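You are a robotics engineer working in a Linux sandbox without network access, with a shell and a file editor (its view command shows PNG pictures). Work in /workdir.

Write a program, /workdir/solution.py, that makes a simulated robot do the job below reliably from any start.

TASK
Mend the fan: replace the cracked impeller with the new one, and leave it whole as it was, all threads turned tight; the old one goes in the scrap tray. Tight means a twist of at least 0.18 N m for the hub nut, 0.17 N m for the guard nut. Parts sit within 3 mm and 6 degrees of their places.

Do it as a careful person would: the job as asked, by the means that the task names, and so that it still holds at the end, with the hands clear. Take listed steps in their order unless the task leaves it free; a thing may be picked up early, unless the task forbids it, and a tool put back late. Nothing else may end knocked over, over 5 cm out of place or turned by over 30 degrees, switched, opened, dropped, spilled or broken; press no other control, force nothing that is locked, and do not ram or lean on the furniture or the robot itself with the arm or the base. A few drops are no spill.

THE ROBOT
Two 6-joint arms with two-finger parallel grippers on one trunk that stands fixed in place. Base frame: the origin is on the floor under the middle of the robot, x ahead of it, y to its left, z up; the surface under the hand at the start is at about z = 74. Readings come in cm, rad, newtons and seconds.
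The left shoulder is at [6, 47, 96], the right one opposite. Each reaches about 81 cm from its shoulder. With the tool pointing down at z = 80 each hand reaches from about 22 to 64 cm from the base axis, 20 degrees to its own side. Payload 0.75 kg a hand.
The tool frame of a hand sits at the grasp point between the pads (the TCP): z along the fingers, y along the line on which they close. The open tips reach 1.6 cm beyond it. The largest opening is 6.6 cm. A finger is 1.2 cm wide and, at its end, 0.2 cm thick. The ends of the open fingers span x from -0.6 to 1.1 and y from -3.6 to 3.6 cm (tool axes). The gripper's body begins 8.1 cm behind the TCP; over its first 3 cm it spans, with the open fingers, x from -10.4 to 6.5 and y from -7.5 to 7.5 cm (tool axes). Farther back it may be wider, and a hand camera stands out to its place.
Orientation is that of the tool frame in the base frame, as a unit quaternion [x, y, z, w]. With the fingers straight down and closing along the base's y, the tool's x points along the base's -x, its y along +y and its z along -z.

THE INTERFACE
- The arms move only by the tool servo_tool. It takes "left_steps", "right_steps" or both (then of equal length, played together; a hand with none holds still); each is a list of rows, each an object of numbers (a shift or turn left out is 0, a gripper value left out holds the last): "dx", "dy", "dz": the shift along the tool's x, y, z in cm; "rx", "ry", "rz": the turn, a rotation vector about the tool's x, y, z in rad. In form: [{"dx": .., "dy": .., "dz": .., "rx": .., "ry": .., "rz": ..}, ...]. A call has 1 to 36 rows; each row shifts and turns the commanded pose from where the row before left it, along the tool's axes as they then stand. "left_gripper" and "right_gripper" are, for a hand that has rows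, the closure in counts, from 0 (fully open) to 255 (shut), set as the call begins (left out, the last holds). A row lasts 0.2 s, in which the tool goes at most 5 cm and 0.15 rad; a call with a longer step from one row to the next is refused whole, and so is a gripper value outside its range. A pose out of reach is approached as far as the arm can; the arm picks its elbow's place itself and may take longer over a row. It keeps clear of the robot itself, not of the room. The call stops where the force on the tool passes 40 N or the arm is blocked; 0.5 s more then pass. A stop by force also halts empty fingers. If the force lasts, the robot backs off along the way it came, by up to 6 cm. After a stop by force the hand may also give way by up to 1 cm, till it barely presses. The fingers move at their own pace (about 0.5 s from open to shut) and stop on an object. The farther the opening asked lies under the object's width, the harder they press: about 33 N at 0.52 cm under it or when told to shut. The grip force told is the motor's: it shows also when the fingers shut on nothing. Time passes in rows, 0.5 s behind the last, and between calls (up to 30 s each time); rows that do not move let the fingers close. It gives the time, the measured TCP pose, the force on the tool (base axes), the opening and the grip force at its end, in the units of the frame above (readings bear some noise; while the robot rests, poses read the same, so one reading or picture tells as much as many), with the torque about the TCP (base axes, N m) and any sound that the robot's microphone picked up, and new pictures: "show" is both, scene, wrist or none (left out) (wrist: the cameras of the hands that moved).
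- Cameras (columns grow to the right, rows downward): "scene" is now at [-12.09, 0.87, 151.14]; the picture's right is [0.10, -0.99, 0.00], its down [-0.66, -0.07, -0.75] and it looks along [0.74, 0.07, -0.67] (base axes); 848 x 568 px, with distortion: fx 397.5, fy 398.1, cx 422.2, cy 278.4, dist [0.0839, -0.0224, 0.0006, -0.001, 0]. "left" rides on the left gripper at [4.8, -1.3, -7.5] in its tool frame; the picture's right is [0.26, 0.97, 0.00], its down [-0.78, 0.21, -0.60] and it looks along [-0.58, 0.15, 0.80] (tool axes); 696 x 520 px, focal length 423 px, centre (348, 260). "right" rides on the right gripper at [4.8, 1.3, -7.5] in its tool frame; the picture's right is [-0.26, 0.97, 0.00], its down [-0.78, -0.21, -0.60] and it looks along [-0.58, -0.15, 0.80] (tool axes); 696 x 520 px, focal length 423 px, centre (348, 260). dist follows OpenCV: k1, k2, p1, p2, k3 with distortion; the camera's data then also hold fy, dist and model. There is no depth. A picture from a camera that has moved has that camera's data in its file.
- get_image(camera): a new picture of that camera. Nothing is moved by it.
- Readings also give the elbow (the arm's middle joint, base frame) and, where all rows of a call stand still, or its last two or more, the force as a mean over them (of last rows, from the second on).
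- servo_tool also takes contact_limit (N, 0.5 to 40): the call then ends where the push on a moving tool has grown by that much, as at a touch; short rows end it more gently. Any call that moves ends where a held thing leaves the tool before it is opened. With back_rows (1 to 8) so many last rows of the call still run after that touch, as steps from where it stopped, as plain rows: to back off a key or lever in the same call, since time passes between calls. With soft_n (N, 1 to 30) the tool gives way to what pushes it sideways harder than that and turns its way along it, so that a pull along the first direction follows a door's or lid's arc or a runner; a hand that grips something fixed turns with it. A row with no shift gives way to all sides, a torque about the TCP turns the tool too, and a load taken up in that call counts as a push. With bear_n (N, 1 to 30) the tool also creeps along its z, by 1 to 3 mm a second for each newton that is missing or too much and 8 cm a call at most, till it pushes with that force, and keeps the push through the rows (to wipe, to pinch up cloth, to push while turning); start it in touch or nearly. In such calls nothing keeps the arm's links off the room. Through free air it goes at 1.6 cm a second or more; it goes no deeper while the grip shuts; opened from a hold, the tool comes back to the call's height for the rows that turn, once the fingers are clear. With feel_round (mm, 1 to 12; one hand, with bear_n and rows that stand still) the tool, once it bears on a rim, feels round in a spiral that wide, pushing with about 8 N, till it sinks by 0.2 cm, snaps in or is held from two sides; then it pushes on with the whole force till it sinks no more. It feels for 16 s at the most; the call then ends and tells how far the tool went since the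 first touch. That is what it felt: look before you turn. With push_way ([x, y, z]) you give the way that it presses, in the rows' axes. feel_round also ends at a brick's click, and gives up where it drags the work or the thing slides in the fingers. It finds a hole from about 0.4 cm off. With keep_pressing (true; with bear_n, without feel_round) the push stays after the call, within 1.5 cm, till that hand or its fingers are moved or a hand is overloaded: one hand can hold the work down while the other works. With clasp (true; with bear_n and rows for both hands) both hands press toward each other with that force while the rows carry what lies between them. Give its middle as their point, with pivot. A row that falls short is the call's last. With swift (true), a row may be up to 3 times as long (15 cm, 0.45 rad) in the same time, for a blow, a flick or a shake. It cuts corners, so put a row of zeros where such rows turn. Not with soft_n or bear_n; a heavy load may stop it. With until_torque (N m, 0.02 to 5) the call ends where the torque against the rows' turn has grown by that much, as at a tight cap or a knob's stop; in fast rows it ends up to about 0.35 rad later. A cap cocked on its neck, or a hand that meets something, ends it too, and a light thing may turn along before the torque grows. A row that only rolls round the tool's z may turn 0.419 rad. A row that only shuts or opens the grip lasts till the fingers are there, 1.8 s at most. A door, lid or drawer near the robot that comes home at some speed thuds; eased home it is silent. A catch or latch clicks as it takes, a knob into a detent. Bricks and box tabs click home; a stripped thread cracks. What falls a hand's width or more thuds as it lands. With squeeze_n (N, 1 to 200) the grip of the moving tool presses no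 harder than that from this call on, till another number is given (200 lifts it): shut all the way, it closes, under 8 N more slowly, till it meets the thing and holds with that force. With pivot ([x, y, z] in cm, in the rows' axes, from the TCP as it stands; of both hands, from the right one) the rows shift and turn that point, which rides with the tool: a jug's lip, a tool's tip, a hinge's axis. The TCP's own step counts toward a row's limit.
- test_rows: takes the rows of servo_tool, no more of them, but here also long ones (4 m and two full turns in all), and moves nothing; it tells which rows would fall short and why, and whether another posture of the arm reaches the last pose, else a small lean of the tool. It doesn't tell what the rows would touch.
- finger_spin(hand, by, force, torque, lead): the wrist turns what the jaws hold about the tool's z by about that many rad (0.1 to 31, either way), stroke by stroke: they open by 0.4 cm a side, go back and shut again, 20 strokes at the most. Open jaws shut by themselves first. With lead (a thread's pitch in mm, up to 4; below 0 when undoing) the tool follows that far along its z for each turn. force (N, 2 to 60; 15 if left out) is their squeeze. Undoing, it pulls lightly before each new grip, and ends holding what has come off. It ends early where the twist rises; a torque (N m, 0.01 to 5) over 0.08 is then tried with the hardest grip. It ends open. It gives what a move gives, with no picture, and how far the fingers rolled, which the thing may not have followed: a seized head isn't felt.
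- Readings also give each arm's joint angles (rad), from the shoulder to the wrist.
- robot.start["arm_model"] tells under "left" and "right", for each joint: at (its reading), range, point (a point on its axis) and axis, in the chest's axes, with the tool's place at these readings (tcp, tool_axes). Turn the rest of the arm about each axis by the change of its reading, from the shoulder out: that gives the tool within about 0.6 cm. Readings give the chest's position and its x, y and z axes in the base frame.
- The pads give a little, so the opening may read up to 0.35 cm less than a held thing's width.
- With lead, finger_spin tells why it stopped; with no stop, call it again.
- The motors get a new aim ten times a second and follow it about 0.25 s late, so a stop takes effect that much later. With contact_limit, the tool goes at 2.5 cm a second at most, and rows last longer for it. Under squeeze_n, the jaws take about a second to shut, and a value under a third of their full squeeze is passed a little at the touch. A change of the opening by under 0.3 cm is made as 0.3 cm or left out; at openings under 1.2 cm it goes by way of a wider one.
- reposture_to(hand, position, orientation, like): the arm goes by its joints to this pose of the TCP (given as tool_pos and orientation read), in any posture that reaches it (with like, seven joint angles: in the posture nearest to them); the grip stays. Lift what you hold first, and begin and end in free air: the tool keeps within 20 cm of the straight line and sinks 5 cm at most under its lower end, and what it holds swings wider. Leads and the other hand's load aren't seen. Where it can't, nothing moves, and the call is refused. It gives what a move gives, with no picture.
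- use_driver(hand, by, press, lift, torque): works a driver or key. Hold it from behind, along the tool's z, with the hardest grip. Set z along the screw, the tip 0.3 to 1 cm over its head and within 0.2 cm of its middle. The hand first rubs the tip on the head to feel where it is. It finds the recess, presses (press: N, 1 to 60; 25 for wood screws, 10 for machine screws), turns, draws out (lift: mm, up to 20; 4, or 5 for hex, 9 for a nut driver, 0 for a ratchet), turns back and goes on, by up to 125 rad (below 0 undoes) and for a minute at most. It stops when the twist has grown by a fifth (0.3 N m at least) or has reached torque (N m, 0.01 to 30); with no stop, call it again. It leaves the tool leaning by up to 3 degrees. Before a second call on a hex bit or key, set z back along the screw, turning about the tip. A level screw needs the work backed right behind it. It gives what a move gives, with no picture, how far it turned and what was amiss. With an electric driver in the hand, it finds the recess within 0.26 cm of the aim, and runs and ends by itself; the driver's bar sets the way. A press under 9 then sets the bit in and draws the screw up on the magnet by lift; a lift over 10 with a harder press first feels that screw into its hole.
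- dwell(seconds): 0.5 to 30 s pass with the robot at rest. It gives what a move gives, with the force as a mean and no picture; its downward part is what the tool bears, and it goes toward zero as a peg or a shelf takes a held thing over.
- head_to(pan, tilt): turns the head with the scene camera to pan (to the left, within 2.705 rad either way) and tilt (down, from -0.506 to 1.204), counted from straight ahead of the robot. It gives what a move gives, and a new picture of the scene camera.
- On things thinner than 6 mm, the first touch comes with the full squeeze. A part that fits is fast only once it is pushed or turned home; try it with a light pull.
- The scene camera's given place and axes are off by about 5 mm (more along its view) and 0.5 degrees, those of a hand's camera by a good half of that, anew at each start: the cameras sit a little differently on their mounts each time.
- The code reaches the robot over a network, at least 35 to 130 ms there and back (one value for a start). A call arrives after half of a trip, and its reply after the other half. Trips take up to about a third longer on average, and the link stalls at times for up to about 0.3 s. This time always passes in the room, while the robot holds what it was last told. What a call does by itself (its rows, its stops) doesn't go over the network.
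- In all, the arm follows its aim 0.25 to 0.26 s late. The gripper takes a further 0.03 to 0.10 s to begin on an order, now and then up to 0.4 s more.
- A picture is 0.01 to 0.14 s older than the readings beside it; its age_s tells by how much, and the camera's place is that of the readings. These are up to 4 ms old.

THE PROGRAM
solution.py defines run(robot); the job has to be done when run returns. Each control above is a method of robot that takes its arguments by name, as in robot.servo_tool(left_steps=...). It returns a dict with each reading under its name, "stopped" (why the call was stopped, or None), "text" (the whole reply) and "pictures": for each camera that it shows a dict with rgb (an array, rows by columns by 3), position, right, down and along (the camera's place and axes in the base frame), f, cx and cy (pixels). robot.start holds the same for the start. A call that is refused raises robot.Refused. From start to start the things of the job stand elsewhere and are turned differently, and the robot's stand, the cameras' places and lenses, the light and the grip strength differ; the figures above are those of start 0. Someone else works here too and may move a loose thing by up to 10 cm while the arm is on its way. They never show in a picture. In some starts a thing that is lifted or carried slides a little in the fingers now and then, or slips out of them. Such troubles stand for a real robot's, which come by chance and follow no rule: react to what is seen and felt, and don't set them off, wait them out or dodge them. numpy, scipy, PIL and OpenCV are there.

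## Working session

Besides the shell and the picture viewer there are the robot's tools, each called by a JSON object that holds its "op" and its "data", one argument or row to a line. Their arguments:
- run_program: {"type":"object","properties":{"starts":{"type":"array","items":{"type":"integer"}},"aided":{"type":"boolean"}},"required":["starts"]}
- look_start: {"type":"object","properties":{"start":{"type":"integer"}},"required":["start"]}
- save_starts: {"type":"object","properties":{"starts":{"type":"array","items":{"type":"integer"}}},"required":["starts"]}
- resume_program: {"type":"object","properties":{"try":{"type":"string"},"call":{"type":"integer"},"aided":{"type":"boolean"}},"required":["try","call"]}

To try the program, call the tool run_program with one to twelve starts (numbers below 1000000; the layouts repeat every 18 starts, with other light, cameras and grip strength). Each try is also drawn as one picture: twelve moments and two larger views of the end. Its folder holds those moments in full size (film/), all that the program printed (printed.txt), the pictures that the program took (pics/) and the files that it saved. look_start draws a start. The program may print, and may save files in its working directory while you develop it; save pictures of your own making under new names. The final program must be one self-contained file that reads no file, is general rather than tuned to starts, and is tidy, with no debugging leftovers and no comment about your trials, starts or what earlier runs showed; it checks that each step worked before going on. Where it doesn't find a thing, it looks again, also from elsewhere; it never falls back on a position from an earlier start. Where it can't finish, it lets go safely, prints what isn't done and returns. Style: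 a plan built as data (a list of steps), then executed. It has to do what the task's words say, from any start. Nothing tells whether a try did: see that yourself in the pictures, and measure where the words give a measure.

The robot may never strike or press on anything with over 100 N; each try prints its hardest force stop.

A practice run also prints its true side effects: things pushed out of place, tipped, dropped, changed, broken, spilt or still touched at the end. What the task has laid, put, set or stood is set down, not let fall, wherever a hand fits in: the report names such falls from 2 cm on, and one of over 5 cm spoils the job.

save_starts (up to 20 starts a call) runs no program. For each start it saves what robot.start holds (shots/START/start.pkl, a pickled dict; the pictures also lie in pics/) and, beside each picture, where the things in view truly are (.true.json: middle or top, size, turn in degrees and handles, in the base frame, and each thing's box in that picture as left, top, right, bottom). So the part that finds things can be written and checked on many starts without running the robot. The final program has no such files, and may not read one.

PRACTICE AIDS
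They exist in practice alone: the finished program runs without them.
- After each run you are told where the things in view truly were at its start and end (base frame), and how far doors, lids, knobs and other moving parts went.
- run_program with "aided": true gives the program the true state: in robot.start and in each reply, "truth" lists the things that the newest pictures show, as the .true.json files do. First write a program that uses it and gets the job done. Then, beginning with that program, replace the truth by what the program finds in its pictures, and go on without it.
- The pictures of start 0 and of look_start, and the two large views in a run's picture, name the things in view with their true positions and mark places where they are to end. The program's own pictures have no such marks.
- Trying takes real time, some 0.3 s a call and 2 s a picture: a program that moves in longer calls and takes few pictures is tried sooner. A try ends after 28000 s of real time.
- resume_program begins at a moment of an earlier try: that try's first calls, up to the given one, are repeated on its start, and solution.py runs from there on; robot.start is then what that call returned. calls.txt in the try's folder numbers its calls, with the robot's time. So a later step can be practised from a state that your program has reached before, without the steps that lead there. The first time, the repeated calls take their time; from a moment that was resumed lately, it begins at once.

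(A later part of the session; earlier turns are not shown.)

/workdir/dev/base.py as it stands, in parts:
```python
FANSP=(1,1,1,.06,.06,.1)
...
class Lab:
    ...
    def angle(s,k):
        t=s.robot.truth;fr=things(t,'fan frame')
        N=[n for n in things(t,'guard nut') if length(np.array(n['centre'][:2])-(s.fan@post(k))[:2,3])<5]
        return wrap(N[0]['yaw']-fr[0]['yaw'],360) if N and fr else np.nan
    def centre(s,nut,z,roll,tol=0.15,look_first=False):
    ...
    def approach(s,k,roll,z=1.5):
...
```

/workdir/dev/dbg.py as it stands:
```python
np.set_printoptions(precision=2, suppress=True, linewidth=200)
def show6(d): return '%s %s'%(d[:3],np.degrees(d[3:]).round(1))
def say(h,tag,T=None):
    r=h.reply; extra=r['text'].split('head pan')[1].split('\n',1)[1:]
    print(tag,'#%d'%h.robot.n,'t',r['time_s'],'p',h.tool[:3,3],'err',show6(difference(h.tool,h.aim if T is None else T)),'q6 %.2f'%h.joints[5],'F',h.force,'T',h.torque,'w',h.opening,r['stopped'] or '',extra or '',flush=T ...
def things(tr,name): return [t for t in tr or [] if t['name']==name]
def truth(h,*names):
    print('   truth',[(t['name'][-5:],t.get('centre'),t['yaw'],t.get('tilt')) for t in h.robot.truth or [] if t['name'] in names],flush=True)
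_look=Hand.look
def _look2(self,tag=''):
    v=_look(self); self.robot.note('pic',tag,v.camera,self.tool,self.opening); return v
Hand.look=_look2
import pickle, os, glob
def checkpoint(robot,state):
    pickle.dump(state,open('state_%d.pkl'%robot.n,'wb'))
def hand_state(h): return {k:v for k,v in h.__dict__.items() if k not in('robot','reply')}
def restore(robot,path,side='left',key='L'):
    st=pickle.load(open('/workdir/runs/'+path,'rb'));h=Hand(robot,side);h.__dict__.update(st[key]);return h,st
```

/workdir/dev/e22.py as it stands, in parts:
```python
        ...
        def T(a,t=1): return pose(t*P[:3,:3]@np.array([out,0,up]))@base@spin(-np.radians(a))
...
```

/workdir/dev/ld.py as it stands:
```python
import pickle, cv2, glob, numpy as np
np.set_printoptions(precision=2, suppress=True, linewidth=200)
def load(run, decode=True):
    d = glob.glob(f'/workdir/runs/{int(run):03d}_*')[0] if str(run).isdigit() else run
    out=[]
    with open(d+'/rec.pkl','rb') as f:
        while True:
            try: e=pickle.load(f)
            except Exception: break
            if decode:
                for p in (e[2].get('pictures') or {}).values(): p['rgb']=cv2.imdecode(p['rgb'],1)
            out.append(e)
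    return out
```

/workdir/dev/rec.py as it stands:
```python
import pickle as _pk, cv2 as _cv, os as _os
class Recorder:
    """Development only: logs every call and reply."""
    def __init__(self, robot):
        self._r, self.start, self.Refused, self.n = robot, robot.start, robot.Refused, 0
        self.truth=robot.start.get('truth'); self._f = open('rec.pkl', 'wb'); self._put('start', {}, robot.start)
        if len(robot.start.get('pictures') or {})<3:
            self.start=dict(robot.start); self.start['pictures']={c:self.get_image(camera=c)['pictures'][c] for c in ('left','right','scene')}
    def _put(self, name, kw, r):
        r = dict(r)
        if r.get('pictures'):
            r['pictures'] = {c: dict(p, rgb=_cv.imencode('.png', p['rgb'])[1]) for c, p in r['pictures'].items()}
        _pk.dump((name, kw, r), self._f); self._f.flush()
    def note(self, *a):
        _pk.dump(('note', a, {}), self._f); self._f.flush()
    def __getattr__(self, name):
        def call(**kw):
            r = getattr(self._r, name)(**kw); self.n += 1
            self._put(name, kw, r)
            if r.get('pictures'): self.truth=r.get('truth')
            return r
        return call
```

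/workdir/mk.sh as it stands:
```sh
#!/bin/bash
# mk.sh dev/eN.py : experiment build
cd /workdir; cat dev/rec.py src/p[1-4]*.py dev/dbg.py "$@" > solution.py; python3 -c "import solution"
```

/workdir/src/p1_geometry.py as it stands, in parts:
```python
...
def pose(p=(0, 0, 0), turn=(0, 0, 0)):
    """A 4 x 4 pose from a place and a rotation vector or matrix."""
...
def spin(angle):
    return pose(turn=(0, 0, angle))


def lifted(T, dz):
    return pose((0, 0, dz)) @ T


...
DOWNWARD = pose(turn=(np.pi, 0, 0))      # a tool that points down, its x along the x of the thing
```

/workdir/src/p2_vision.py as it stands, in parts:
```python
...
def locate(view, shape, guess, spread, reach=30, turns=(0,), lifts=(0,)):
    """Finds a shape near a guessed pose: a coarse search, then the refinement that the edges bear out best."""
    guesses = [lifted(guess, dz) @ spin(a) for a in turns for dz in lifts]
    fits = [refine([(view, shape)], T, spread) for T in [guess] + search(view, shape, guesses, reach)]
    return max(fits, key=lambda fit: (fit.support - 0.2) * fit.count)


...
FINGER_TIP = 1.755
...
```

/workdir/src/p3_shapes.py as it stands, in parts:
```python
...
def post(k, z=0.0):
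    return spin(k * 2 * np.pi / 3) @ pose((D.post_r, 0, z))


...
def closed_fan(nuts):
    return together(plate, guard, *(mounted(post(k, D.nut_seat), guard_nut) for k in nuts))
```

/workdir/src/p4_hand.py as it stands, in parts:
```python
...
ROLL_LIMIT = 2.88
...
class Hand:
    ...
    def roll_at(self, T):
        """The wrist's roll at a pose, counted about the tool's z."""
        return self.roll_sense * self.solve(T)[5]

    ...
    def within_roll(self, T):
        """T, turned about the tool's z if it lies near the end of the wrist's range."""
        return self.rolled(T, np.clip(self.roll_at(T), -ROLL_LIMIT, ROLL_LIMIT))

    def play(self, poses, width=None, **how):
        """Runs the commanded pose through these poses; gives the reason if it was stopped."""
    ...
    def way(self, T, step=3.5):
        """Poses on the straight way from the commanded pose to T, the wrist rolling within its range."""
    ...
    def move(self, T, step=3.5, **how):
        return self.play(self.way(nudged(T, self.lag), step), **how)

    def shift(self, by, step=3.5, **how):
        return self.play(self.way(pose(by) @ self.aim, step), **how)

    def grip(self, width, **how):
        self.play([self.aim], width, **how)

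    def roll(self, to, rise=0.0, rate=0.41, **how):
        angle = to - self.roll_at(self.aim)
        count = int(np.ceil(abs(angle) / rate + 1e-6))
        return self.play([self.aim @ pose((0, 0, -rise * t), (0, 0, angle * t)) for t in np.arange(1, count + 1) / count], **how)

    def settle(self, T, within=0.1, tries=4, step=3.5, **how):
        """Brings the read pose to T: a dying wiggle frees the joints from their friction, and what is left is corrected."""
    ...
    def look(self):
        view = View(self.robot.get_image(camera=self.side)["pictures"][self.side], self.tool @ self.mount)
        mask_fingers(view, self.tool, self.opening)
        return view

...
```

{"op": "run_program", "data": {
  "starts": [1,3,8,10,13,21],
  "aided": true
}}

```text
start 1: the program ran to its end; ended at 140 s after 113 calls; force stops 0; side effects: none; picture: runs/027_start1/film.png
truly, at the start (base frame, cm): fan frame middle [41.7, 22.0, 79.7], turned -71.0 degrees; new impeller middle [52.4, 58.6, 76.0], turned 141.0 degrees; fan guard middle [42.7, 22.3, 86.3], turned -71.0 degrees; hub nut middle [41.7, 22.0, 85.0], turned -71.0 degrees; guard nut middle [51.1, 25.1, 85.7], turned -71.0 degrees; guard nut middle [34.3, 28.5, 85.7], turned -71.0 degrees; guard nut middle [39.7, 12.3, 85.7], turned -71.0 degrees; cracked impeller middle [41.7, 22.0, 81.8], turned -71.0 degrees; fan scrap top [37.0, -15.7, 74.4], turned -89.0 degrees; scrap tray middle [37.0, -15.7, 75.7], turned -89.0 degrees; leaflet middle [73.5, 12.2, 87.3], turned -105.0 degrees
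truly, at the end (base frame, cm): fan frame middle [41.2, 22.0, 79.7], turned -73.0 degrees; new impeller middle [52.4, 58.6, 76.0], turned 141.0 degrees; fan guard middle [42.2, 22.3, 86.3], turned -73.0 degrees; hub nut middle [41.2, 22.0, 85.0], turned -73.0 degrees; guard nut middle [50.7, 24.9, 85.7], turned -73.0 degrees; guard nut middle [34.0, 28.8, 85.7], turned -73.0 degrees; guard nut middle [39.0, 12.4, 85.7], turned -61.0 degrees; cracked impeller middle [41.2, 22.0, 81.8], turned -73.0 degrees; fan scrap top [37.0, -15.7, 74.4], turned -89.0 degrees; scrap tray middle [37.0, -15.7, 75.7], turned -89.0 degrees; leaflet middle [73.5, 12.2, 87.3], turned -105.0 degrees
up 1.6 0 F [  0.  -1. -13.] moved [-0.07 -0.59  0.05] grip 33.3 [([41.4, 22.1, 79.7], 0)]
    2:12 6:20 10:47 14:43 18:49 22:27 26:37 29:54 34:48 38:32 42:38 46:42 50:51 54:36 58:32 62:41 65:61 F [ 1. -0. -6.] -> 12.0
up 2.6 0 F [ -1.  -1. -14.] moved [-0.3  -0.65  0.58] grip 33.2 [([41.1, 22.4, 80.0], 1)]
    15:37 19:41 22:47 27:39 31:39 35:29 39:42 42:55 47:53 51:28 55:31 59:45 63:50 67:44 71:26 75:32 79:52 F [  1.   3. -11.] -> 12.0
up 2.6 1.0 F [ -6.  -5. -14.] moved [-0.26 -0.2   0.81] grip 32.5 [([41.2, 22.3, 80.1], 2)]
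STOP

start 3: the program ran to its end; ended at 126 s after 88 calls; force stops 0; side effects: none; picture: runs/027_start3/film.png
truly, at the start (base frame, cm): fan frame middle [40.3, 10.6, 79.7], turned -91.0 degrees; new impeller middle [42.1, 39.6, 76.0], turned -129.0 degrees; fan guard middle [41.4, 10.6, 86.3], turned -91.0 degrees; hub nut middle [40.3, 10.6, 85.0], turned -91.0 degrees; guard nut middle [50.2, 10.5, 85.7], turned -91.0 degrees; guard nut middle [35.5, 19.3, 85.7], turned -91.0 degrees; guard nut middle [35.2, 2.1, 85.7], turned -91.0 degrees; cracked impeller middle [40.3, 10.6, 81.8], turned -91.0 degrees; fan scrap top [38.5, -18.6, 74.4], turned -73.0 degrees; scrap tray middle [38.5, -18.6, 75.7], turned -73.0 degrees; leaflet middle [68.0, 14.0, 87.3], turned -94.0 degrees
truly, at the end (base frame, cm): fan frame middle [40.1, 10.9, 79.7], turned -92.0 degrees; new impeller middle [42.1, 39.6, 76.0], turned -129.0 degrees; fan guard middle [41.1, 10.8, 86.3], turned -92.0 degrees; hub nut middle [40.1, 10.9, 85.0], turned -92.0 degrees; guard nut middle [50.0, 10.5, 85.7], turned -92.0 degrees; guard nut middle [35.4, 19.6, 85.7], turned -92.0 degrees; guard nut middle [34.8, 2.5, 85.7], turned -80.0 degrees; cracked impeller middle [40.1, 10.9, 81.8], turned -92.0 degrees; fan scrap top [38.5, -18.6, 74.4], turned -73.0 degrees; scrap tray middle [38.5, -18.6, 75.7], turned -73.0 degrees; leaflet middle [68.0, 14.0, 87.3], turned -94.0 degrees
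up 1.6 0 F [ -0.  -2. -11.] moved [-0.1  -0.59  0.06] grip 33.2 [([40.0, 10.9, 79.7], 0)]
    3:9 7:17 11:35 15:27 19:31 23:41 26:57 30:49 35:27 39:34 43:42 47:58 51:45 55:24 59:35 62:56 67:50 F [-0.  2. -9.] -> 12.0
up 2.6 0 F [ -4.  -4. -14.] moved [-0.46 -0.43  0.79] grip 32.9 [([40.0, 11.2, 80.1], 2)]
STOP

start 8: the program ran to its end; ended at 88 s after 74 calls; force stops 0; side effects: none; picture: runs/027_start8/film.png
truly, at the start (base frame, cm): fan frame middle [43.3, 16.9, 79.7], turned -136.0 degrees; new impeller middle [48.2, 54.4, 76.0], turned 114.0 degrees; fan guard middle [44.0, 16.1, 86.3], turned -136.0 degrees; hub nut middle [43.3, 16.9, 85.0], turned -136.0 degrees; guard nut middle [50.2, 9.8, 85.7], turned -136.0 degrees; guard nut middle [46.0, 26.4, 85.7], turned -136.0 degrees; guard nut middle [33.7, 14.4, 85.7], turned -136.0 degrees; cracked impeller middle [43.3, 16.9, 81.8], turned -136.0 degrees; fan scrap top [37.3, -16.5, 74.4], turned -103.0 degrees; scrap tray middle [37.3, -16.5, 75.7], turned -103.0 degrees; leaflet middle [71.2, 18.3, 87.3], turned -91.0 degrees
truly, at the end (base frame, cm): fan frame middle [42.8, 17.6, 79.7], turned -139.0 degrees; new impeller middle [48.2, 54.4, 76.0], turned 114.0 degrees; fan guard middle [43.5, 16.8, 86.3], turned -139.0 degrees; guard nut middle [46.0, 26.9, 85.7], turned -139.0 degrees; guard nut middle [33.1, 15.6, 85.7], turned -127.0 degrees; cracked impeller middle [42.8, 17.6, 81.8], turned -139.0 degrees; fan scrap top [37.3, -16.5, 74.4], turned -103.0 degrees; scrap tray middle [37.3, -16.5, 75.7], turned -103.0 degrees; leaflet middle [71.2, 18.3, 87.3], turned -91.0 degrees
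up 1.6 0 F [ -3.   1. -13.] moved [-0.03 -0.56  0.14] grip 33.4 [([43.2, 17.2, 79.7], 0)]
    4:12 7:22 11:39 15:28 19:32 23:47 27:56 31:44 35:27 39:35 43:54 47:47 51:33 55:32 59:50 63:56 67:44 F [-2.  1. -9.] -> 12.0
up 2.6 0 F [ -4.   2. -14.] moved [-0.24 -0.7   0.73] grip 32.6 [([43.1, 17.6, 80.0], 2)]
STOP

start 10: the program ran to its end; ended at 191 s after 149 calls; force stops 0; side effects: none; picture: runs/027_start10/film.png
truly, at the start (base frame, cm): fan frame middle [44.7, 23.4, 79.7], turned -74.0 degrees; new impeller middle [67.6, 50.6, 76.0], turned -39.0 degrees; fan guard middle [45.7, 23.7, 86.3], turned -74.0 degrees; hub nut middle [44.7, 23.4, 85.0], turned -74.0 degrees; guard nut middle [54.2, 26.1, 85.7], turned -74.0 degrees; guard nut middle [37.6, 30.3, 85.7], turned -74.0 degrees; guard nut middle [42.3, 13.8, 85.7], turned -74.0 degrees; cracked impeller middle [44.7, 23.4, 81.8], turned -74.0 degrees; fan scrap top [43.4, -19.7, 74.4], turned -112.0 degrees; scrap tray middle [43.4, -19.7, 75.7], turned -112.0 degrees
truly, at the end (base frame, cm): fan frame middle [43.8, 23.2, 79.7], turned -77.0 degrees; new impeller middle [67.6, 50.6, 76.0], turned -39.0 degrees; fan guard middle [44.8, 23.4, 86.3], turned -77.0 degrees; hub nut middle [43.8, 23.2, 85.0], turned -77.0 degrees; guard nut middle [53.4, 25.5, 85.7], turned -76.0 degrees; guard nut middle [37.0, 30.4, 85.7], turned -77.0 degrees; guard nut middle [41.0, 13.7, 85.7], turned -64.0 degrees; cracked impeller middle [43.8, 23.2, 81.8], turned -77.0 degrees; fan scrap top [43.4, -19.7, 74.4], turned -112.0 degrees; scrap tray middle [43.4, -19.7, 75.7], turned -112.0 degrees; leaflet middle [82.4, 5.2, 87.3], turned -82.0 degrees
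up 1.6 0 F [ -1.  -2. -12.] moved [-0.08 -0.56  0.14] grip 33.2 [([44.4, 23.6, 79.7], 0)]
    3:16 7:18 11:34 15:32 19:32 23:41 26:50 31:48 35:32 39:33 43:53 47:52 51:47 55:28 59:36 62:56 67:50 F [ 0. -3. -9.] -> 12.0
up 2.6 0 F [  0.  -2. -14.] moved [-0.25 -0.67  0.53] grip 32.7 [([44.2, 23.8, 80.0], 1)]
    15:38 19:44 23:39 27:28 31:33 35:44 39:50 43:46 47:31 51:31 55:54 58:49 63:31 67:29 71:40 75:56 79:47 F [  2.   3. -10.] -> 12.0
up 2.6 1.0 F [ -4.  -3. -14.] moved [-0.34 -0.18  0.99] grip 33.0 [([44.1, 23.8, 80.2], 2)]
    16:35 20:32 24:36 28:29 32:28 36:41 40:47 44:51 48:28 52:36 55:52 60:51 64:37 68:30 72:37 75:55 79:53 F [ -1.   4. -10.] -> 13.0
up 3.6 1.0 F [ -5.  -1. -15.] moved [-0.38 -0.29  1.47] grip 33.2 [([43.8, 23.6, 80.5], 4)]
STOP

start 13: the program ran to its end; ended at 266 s after 207 calls; force stops 0; side effects: none; picture: runs/027_start13/film.png
truly, at the start (base frame, cm): fan frame middle [43.5, 16.4, 79.7], turned -126.0 degrees; new impeller middle [52.3, 42.8, 76.0], turned -81.0 degrees; fan guard middle [44.3, 15.7, 86.3], turned -126.0 degrees; hub nut middle [43.5, 16.4, 85.0], turned -126.0 degrees; guard nut middle [51.5, 10.5, 85.7], turned -126.0 degrees; guard nut middle [44.5, 26.2, 85.7], turned -126.0 degrees; guard nut middle [34.4, 12.4, 85.7], turned -126.0 degrees; cracked impeller middle [43.5, 16.4, 81.8], turned -126.0 degrees; fan scrap top [46.4, -18.1, 74.4], turned -81.0 degrees; scrap tray middle [46.4, -18.1, 75.7], turned -81.0 degrees
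truly, at the end (base frame, cm): fan frame middle [38.2, 17.0, 79.7], turned -133.0 degrees; new impeller middle [52.3, 42.8, 76.0], turned -81.0 degrees; fan guard middle [39.0, 16.3, 86.3], turned -133.0 degrees; guard nut middle [45.5, 10.2, 85.7], turned -133.0 degrees; guard nut middle [40.5, 26.6, 85.7], turned -133.0 degrees; guard nut middle [28.8, 14.1, 85.7], turned -121.0 degrees; cracked impeller middle [38.2, 17.0, 81.8], turned -133.0 degrees; fan scrap top [46.4, -18.1, 74.4], turned -81.0 degrees; scrap tray middle [46.4, -18.1, 75.7], turned -81.0 degrees
up 1.6 0 F [ -1.   0. -13.] moved [ 0.01 -0.69  0.04] grip 33.7 [([43.3, 16.8, 79.7], 0)]
    3:15 7:27 11:39 15:52 19:52 23:46 27:36 31:47 34:50 39:44 43:30 47:41 51:58 55:48 59:30 63:39 67:46 F [-2.  1. -8.] -> 12.0
up 2.6 0 F [ -2.   1. -15.] moved [-0.21 -0.7   0.54] grip 33.0 [([43.2, 17.3, 80.0], 2)]
    14:27 18:36 22:40 26:43 30:48 34:32 38:36 42:51 46:51 50:29 54:31 58:34 62:53 66:47 70:27 74:37 78:52 F [ -2.   1. -14.] -> 12.0
up 2.6 1.0 F [ -5.   2. -15.] moved [ 0.34 -0.92  0.15] grip 32.6 [([42.4, 17.5, 79.7], 0)]
    16:25 20:39 24:51 28:39 32:31 36:31 40:45 44:51 48:39 53:30 57:33 60:51 64:52 68:44 72:28 76:39 80:52 F [ -4.   4. -14.] -> 13.0
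up 3.6 1.0 F [ -5.   2. -16.] moved [ 0.32 -1.01  1.09] grip 33.5 [([41.2, 17.8, 80.2], 3)]
    17:28 21:36 24:50 28:43 32:32 36:29 40:44 44:45 48:42 52:23 56:30 60:50 64:49 69:20 73:28 76:36 81:22 F [ -4.   2. -14.] -> 12.0
up 3.6 2.0 F [ -4.   2. -16.] moved [ 1.23 -0.99  1.23] grip 33.4 [([39.0, 17.6, 80.3], 3)]
    17:28 22:34 25:50 29:39 34:26 37:28 42:37 45:54 49:46 54:23 58:34 61:43 65:49 70:24 73:27 77:37 81:21 F [ -4.   2. -13.] -> 12.0

start 21: the program ran to its end; ended at 258 s after 204 calls; force stops 0; side effects: none; picture: runs/027_start21/film.png
truly, at the start (base frame, cm): fan frame middle [40.3, 10.6, 79.7], turned -91.0 degrees; new impeller middle [42.1, 39.6, 76.0], turned -129.0 degrees; fan guard middle [41.4, 10.6, 86.3], turned -91.0 degrees; hub nut middle [40.3, 10.6, 85.0], turned -91.0 degrees; guard nut middle [50.2, 10.5, 85.7], turned -91.0 degrees; guard nut middle [35.5, 19.3, 85.7], turned -91.0 degrees; guard nut middle [35.2, 2.1, 85.7], turned -91.0 degrees; cracked impeller middle [40.3, 10.6, 81.8], turned -91.0 degrees; fan scrap top [38.5, -18.6, 74.4], turned -73.0 degrees; scrap tray middle [38.5, -18.6, 75.7], turned -73.0 degrees
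truly, at the end (base frame, cm): fan frame middle [37.9, 10.3, 79.7], turned -96.0 degrees; new impeller middle [42.1, 39.6, 76.0], turned -129.0 degrees; fan guard middle [39.0, 10.2, 86.3], turned -96.0 degrees; guard nut middle [34.0, 19.4, 85.7], turned -96.0 degrees; guard nut middle [32.1, 2.3, 85.7], turned -85.0 degrees; cracked impeller middle [37.9, 10.3, 81.8], turned -96.0 degrees; fan scrap top [38.5, -18.6, 74.4], turned -73.0 degrees; scrap tray middle [38.5, -18.6, 75.7], turned -73.0 degrees; leaflet middle [68.0, 14.0, 87.3], turned -94.0 degrees
up 1.6 0 F [ -2.  -5. -13.] moved [-0.14 -0.54  0.16] grip 32.6 [([40.1, 10.9, 79.8], 0)]
    3:15 7:22 11:43 15:33 19:34 23:45 26:59 31:36 35:24 39:34 43:45 46:53 51:49 55:28 59:37 63:57 67:53 F [-0.  2. -8.] -> 12.0
up 2.6 0 F [ -3.  -4. -14.] moved [-0.4  -0.46  0.75] grip 33.0 [([40.0, 11.2, 80.1], 2)]
    14:39 18:45 22:52 26:46 30:24 34:38 37:56 42:47 46:27 50:32 54:46 58:52 62:46 66:27 70:37 74:50 78:51 F [  0.   2. -11.] -> 12.0
up 2.6 1.0 F [ -5.  -4. -15.] moved [-0.32 -0.08  0.77] grip 32.4 [([40.0, 11.1, 80.1], 2)]
    15:34 19:46 23:34 27:24 32:25 35:36 39:50 43:48 47:27 51:34 55:48 59:56 63:31 67:29 71:41 75:56 79:51 F [ 1.  4. -9.] -> 12.0
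up 3.6 1.0 F [ -6.  -4. -16.] moved [-0.58  0.02  1.77] grip 33.0 [([39.8, 11.2, 80.6], 4)]
    16:26 20:44 24:40 28:32 32:30 36:36 40:41 44:50 49:33 52:33 56:45 60:53 64:42 68:32 72:38 76:60 80:53 F [ -0.   6. -10.] -> 13.0
up 3.6 2.0 F [ -6.  -4. -15.] moved [0.19 0.12 1.91] grip 33.3 [([38.7, 10.5, 80.7], 5)]
    16:23 20:34 24:37 28:23 32:28 36:30 40:51 44:47 48:28 52:28 56:43 60:54 64:48 68:29 72:35 76:56 80:53 F [ -3.   2. -11.] -> 13.0
```

```bash
cd /workdir
cat >> dev/base.py <<'E'
    def loosen(s,k,turns=2):
        L=s.L;nut=s.approach(k,ROLL_LIMIT)
        for t in range(4):
            L.grip(0);r0=L.roll_at(L.tool);low=0
            for i in range(16):
                L.play([L.aim@spin(-0.08)])
                low=low+1 if abs(L.torque[2])<0.13 else 0
                if low>=3 and i>=12: break
            if low>=3: break
            L.grip(3.2);L.roll(ROLL_LIMIT);nut=s.centre(nut,1.5,ROLL_LIMIT,0.2,True)
        L.roll(-ROLL_LIMIT,0.08)
        for n in range(turns-1):
            L.grip(3.2);L.roll(ROLL_LIMIT);nut=s.centre(lifted(nut,.09),1.5,ROLL_LIMIT,0.25,True);L.grip(0);L.roll(-ROLL_LIMIT,0.09)
        L.grip(3.2);L.look('loose');print('loosened',k,t,s.angle(k),flush=True);L.shift((0,0,3));s.rise[k]=0.09*turns
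    def creep(s,k,sense,count,limit=9,step=0.07):
        L=s.L;L.grip(0);L.look('held');a=s.angle(k);o=[];r0=L.roll_at(L.tool);high=0
        for i in range(count):
            L.play([L.aim@spin(sense*step)]);o.append('%.0f:%.0f'%(a-np.degrees(L.roll_at(L.tool)-r0),100*abs(L.torque[2])))
            if abs(L.torque[2])>limit: break
        L.look('after');print('TURN',k,' '.join(o),'->',s.angle(k),flush=True)
        return s.angle(k)
    def knob(s,k):
        L=s.L
        def at(z): return L.within_roll(s.fan@spin(k*2*np.pi/3)@pose((0,0,z+FINGER_TIP))@DOWNWARD)
        L.move(at(18),width=5.2);L.settle(at(15.5),0.2,2)
        s.fan=locate(L.look('knob'),closed_fan(s.on),s.fan,FANSP,24).pose
        L.settle(at(13.4),0.1);L.grip(0)
E
cat > dev/e23.py <<'E'
def run(robot):
    s=Lab(robot);L=s.L
    def probe(tag):
        s.knob(2);base=L.aim;P=s.fan@post(2)
        L.look(tag+' rest')
        for name,v in (('up',(0,0,1.6)),('rest',(0,0,0)),('in',(-2,0,0)),('rest',(0,0,0)),('side',(0,2,0)),('otherside',(0,-2,0)),('rest',(0,0,0))):
            L.play(L.way(pose(P[:3,:3]@np.array(v,float))@base,0.5));L.grip(0);L.look(tag+' '+name);print(' ',tag,name,(P[:3,:3].T@L.force).round(0),end='')
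        print();L.grip(5.2);L.shift((0,0,3))
    s.loosen(1);s.loosen(0)
    probe('zero')
    for t in range(2):
        s.approach(2,1.0);a=s.creep(2,-1,8);L.grip(3.2);L.shift((0,0,3))
        probe('catch%d'%t if a<18 else 'free')
        if a>18: break
    checkpoint(s.robot,dict(L=hand_state(L),fan=s.fan))
E
./mk.sh dev/base.py dev/e23.py
```

```text
(no output)
```

{"op": "run_program", "data": {
  "starts": [1,3,10],
  "aided": true
}}

```text
start 1: the program ran to its end; ended at 227 s after 169 calls; force stops 0; side effects: none; picture: runs/028_start1/film.png
truly, at the start (base frame, cm): fan frame middle [41.7, 22.0, 79.7], turned -71.0 degrees; new impeller middle [52.4, 58.6, 76.0], turned 141.0 degrees; fan guard middle [42.7, 22.3, 86.3], turned -71.0 degrees; hub nut middle [41.7, 22.0, 85.0], turned -71.0 degrees; guard nut middle [51.1, 25.1, 85.7], turned -71.0 degrees; guard nut middle [34.3, 28.5, 85.7], turned -71.0 degrees; guard nut middle [39.7, 12.3, 85.7], turned -71.0 degrees; cracked impeller middle [41.7, 22.0, 81.8], turned -71.0 degrees; fan scrap top [37.0, -15.7, 74.4], turned -89.0 degrees; scrap tray middle [37.0, -15.7, 75.7], turned -89.0 degrees; leaflet middle [73.5, 12.2, 87.3], turned -105.0 degrees
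truly, at the end (base frame, cm): fan frame middle [40.3, 22.9, 79.7], turned -71.0 degrees; new impeller middle [52.4, 58.6, 76.0], turned 141.0 degrees; fan guard middle [41.3, 23.4, 86.3], turned -72.0 degrees; hub nut middle [40.3, 22.9, 85.0], turned -71.0 degrees; guard nut middle [49.6, 26.1, 85.9], turned -139.0 degrees; guard nut middle [32.8, 29.5, 85.9], turned -134.0 degrees; guard nut middle [38.3, 13.2, 85.7], turned -48.0 degrees; cracked impeller middle [40.3, 22.9, 81.8], turned -71.0 degrees; fan scrap top [37.0, -15.7, 74.4], turned -89.0 degrees; leaflet middle [73.5, 12.2, 87.3], turned -105.0 degrees; scrap tray middle [37.0, -15.7, 75.7], turned -89.0 degrees
loosened 1 0 -63.0
loosened 0 0 -68.0
  zero up [  0.  -0. -17.]  zero rest [-3. -5.  6.]  zero in [ 6. -1.  3.]  zero rest [-3. -8.  0.]  zero side [ -6. -18.   5.]  zero otherside [ 4. 14. -4.]  zero rest [ -4. -12.  -1.]
TURN 2 5:13 9:20 13:33 17:37 20:43 25:58 29:14 33:7 -> 23.0
  free up [  1.   1. -18.]  free rest [-2. -4.  8.]  free in [7. 2. 0.]  free rest [-3. -9.  0.]  free side [ -5. -18.   4.]  free otherside [ 3. 14. -1.]  free rest [ -5. -10.   2.]

start 3: the program ran to its end; ended at 236 s after 171 calls; force stops 0; side effects: none; picture: runs/028_start3/film.png
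truly, at the start (base frame, cm): fan frame middle [40.3, 10.6, 79.7], turned -91.0 degrees; new impeller middle [42.1, 39.6, 76.0], turned -129.0 degrees; fan guard middle [41.4, 10.6, 86.3], turned -91.0 degrees; hub nut middle [40.3, 10.6, 85.0], turned -91.0 degrees; guard nut middle [50.2, 10.5, 85.7], turned -91.0 degrees; guard nut middle [35.5, 19.3, 85.7], turned -91.0 degrees; guard nut middle [35.2, 2.1, 85.7], turned -91.0 degrees; cracked impeller middle [40.3, 10.6, 81.8], turned -91.0 degrees; fan scrap top [38.5, -18.6, 74.4], turned -73.0 degrees; scrap tray middle [38.5, -18.6, 75.7], turned -73.0 degrees; leaflet middle [68.0, 14.0, 87.3], turned -94.0 degrees
truly, at the end (base frame, cm): fan frame middle [39.0, 12.0, 79.7], turned -92.0 degrees; new impeller middle [42.1, 39.6, 76.0], turned -129.0 degrees; fan guard middle [40.1, 11.9, 86.3], turned -92.0 degrees; hub nut middle [39.0, 12.0, 85.0], turned -92.0 degrees; guard nut middle [48.9, 11.7, 85.9], turned -159.0 degrees; guard nut middle [34.3, 20.8, 85.9], turned -163.0 degrees; guard nut middle [33.7, 3.6, 85.7], turned -65.0 degrees; cracked impeller middle [39.0, 12.0, 81.8], turned -92.0 degrees; fan scrap top [38.5, -18.6, 74.4], turned -73.0 degrees; leaflet middle [68.0, 14.0, 87.3], turned -94.0 degrees; scrap tray middle [38.5, -18.6, 75.7], turned -73.0 degrees
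loosened 1 0 -70.0
loosened 0 0 -66.0
  zero up [ -0.   1. -15.]  zero rest [-1. -5.  7.]  zero in [7. 3. 3.]  zero rest [-2. -4. -0.]  zero side [ -6. -23.   7.]  zero otherside [ 5. 17.  0.]  zero rest [ -5. -15.   1.]
TURN 2 4:12 8:15 12:37 16:40 20:48 24:6 29:6 33:5 -> 27.0
  free up [  0.  -2. -17.]  free rest [-1. -5.  1.]  free in [6. 2. 4.]  free rest [-2. -7.  1.]  free side [ -4. -20.   5.]  free otherside [ 5. 16.  1.]  free rest [ -4. -14.   1.]

start 10: the program ran to its end; ended at 270 s after 212 calls; force stops 0; side effects: none; picture: runs/028_start10/film.png
truly, at the start (base frame, cm): fan frame middle [44.7, 23.4, 79.7], turned -74.0 degrees; new impeller middle [67.6, 50.6, 76.0], turned -39.0 degrees; fan guard middle [45.7, 23.7, 86.3], turned -74.0 degrees; hub nut middle [44.7, 23.4, 85.0], turned -74.0 degrees; guard nut middle [54.2, 26.1, 85.7], turned -74.0 degrees; guard nut middle [37.6, 30.3, 85.7], turned -74.0 degrees; guard nut middle [42.3, 13.8, 85.7], turned -74.0 degrees; cracked impeller middle [44.7, 23.4, 81.8], turned -74.0 degrees; fan scrap top [43.4, -19.7, 74.4], turned -112.0 degrees; scrap tray middle [43.4, -19.7, 75.7], turned -112.0 degrees
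truly, at the end (base frame, cm): fan frame middle [42.5, 24.6, 79.7], turned -75.0 degrees; new impeller middle [67.6, 50.6, 76.0], turned -39.0 degrees; fan guard middle [43.6, 24.8, 86.3], turned -75.0 degrees; hub nut middle [42.5, 24.6, 85.0], turned -75.0 degrees; guard nut middle [52.1, 27.1, 85.9], turned -139.0 degrees; guard nut middle [35.5, 31.5, 85.9], turned -143.0 degrees; guard nut middle [40.0, 15.0, 85.7], turned -34.0 degrees; cracked impeller middle [42.5, 24.6, 81.8], turned -75.0 degrees; fan scrap top [43.4, -19.7, 74.4], turned -112.0 degrees; scrap tray middle [43.4, -19.7, 75.7], turned -112.0 degrees; leaflet middle [82.4, 5.2, 87.3], turned -82.0 degrees
loosened 1 0 -68.0
loosened 0 0 -64.0
  zero up [  1.   1. -15.]  zero rest [-1. -5.  7.]  zero in [ 6. -2.  5.]  zero rest [-2. -6.  3.]  zero side [ -6. -23.   8.]  zero otherside [ 3. 14.  1.]  zero rest [ -4. -14.   4.]
TURN 2 4:13 8:21 12:39 16:43 20:57 24:50 28:29 32:42 -> 14.0
  catch0 up [  1.   1. -16.]  catch0 rest [-2. -5.  8.]  catch0 in [ 7. -1.  4.]  catch0 rest [-3. -7.  1.]  catch0 side [ -5. -21.   7.]  catch0 otherside [ 3. 15.  0.]  catch0 rest [ -5. -14.   2.]
TURN 2 12:30 16:20 20:7 25:4 29:3 32:6 36:7 40:11 -> 41.0
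  free up [  1.   0. -17.]  free rest [-2. -3.  7.]  free in [7. 1. 4.]  free rest [-1. -5.  1.]  free side [ -4. -18.   7.]  free otherside [ 3. 15. -0.]  free rest [ -4. -11.   2.]
```

```bash
cd /workdir && python3 dev/sh.py runs/028_start10 -t zero -c 0,520,0,696 -s 0.55 -n 4
```

```text
(no output)
```

View /workdir/v/a.png

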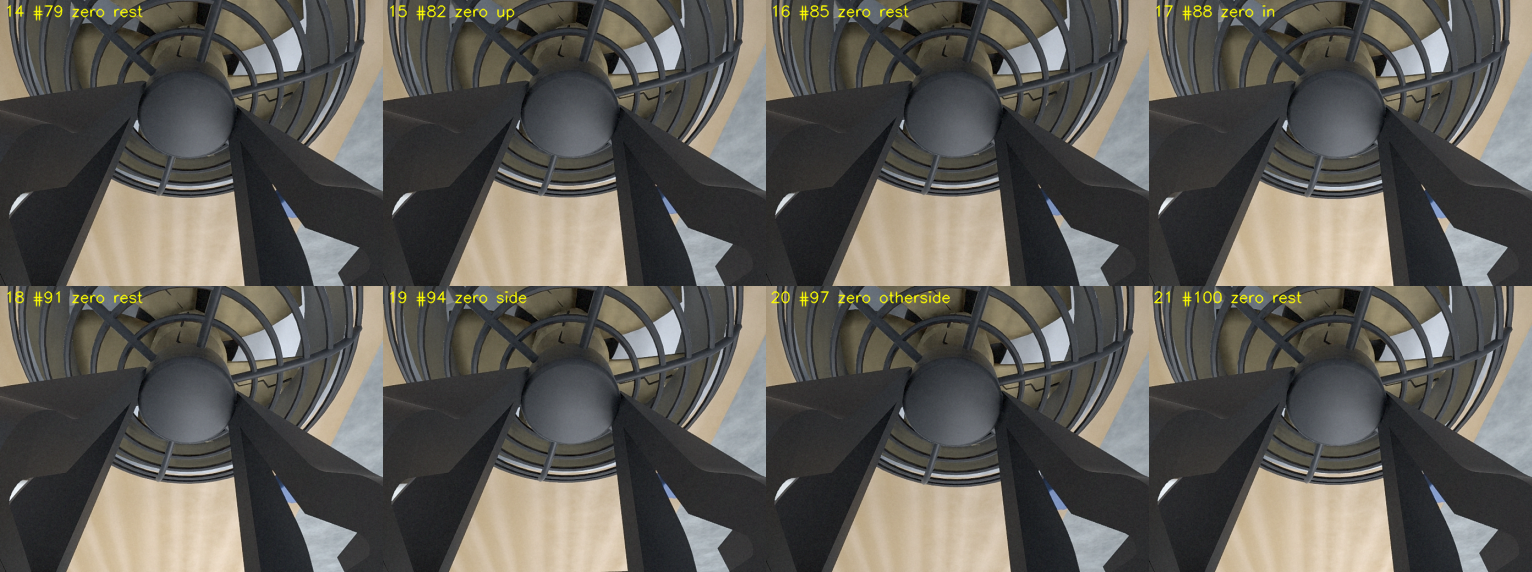

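```bash
cd /workdir && python3 dev/sh.py runs/028_start10 -t zero,catch0,free -c 290,375,250,440 -s 2.0 -n 4
```

```text
(no output)
```

View /workdir/v/a.png

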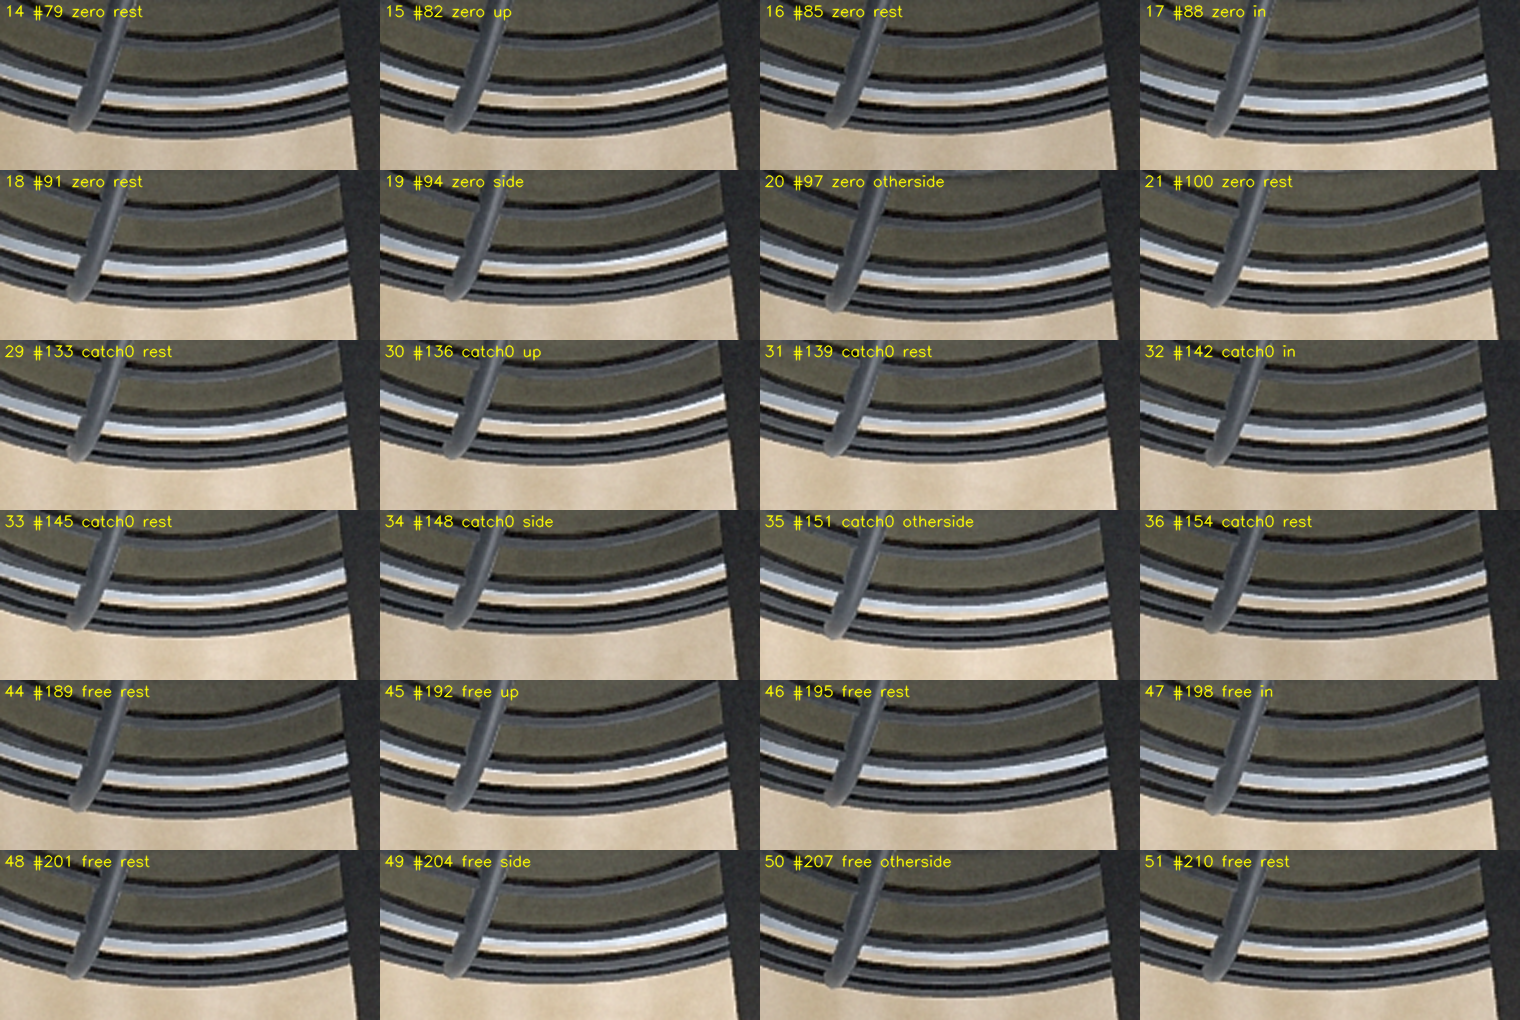

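```bash
cd /workdir
cat > dev/e24.py <<'E'
def run(robot):
    s=Lab(robot);L=s.L;v=s.variant%6
    def work(kind,bias):
        s.knob(2);P=s.fan@post(2);R=P[:3,:3];base=L.aim;p0=L.tool[:3,3]
        def go(x,y,z): L.play(L.way(pose(R@np.array([x,y,z]))@base,0.7));L.grip(0);print(' ',(R.T@L.force).round(0),end='')
        x=0
        for i in range(3):
            if bias: x=(R.T@(L.tool[:3,3]-p0))[0]-bias
            if kind=='up': go(x,0,0);go(x,0,1.6)
            else: go(x,1.8,0);go(x,-1.8,0)
        go(x,0,0)
        go((R.T@(L.tool[:3,3]-p0))[0],0,0)
        print('moved',R.T@(L.tool[:3,3]-p0));L.grip(5.2);L.shift((0,0,3))
    s.loosen(1);s.loosen(0)
    print('variant',v)
    if v>=3: s.approach(2,1.0);a=s.creep(2,-1,4);L.grip(3.2);L.shift((0,0,3))
    for t in range(3):
        work(*[('up',0),('up',3),('side',3)][v%3])
        s.approach(2,1.0);a=s.creep(2,-1,12,step=0.05);L.grip(3.2);L.shift((0,0,3))
        if a>18: break
E
./mk.sh dev/base.py dev/e24.py
```

```text
(no output)
```

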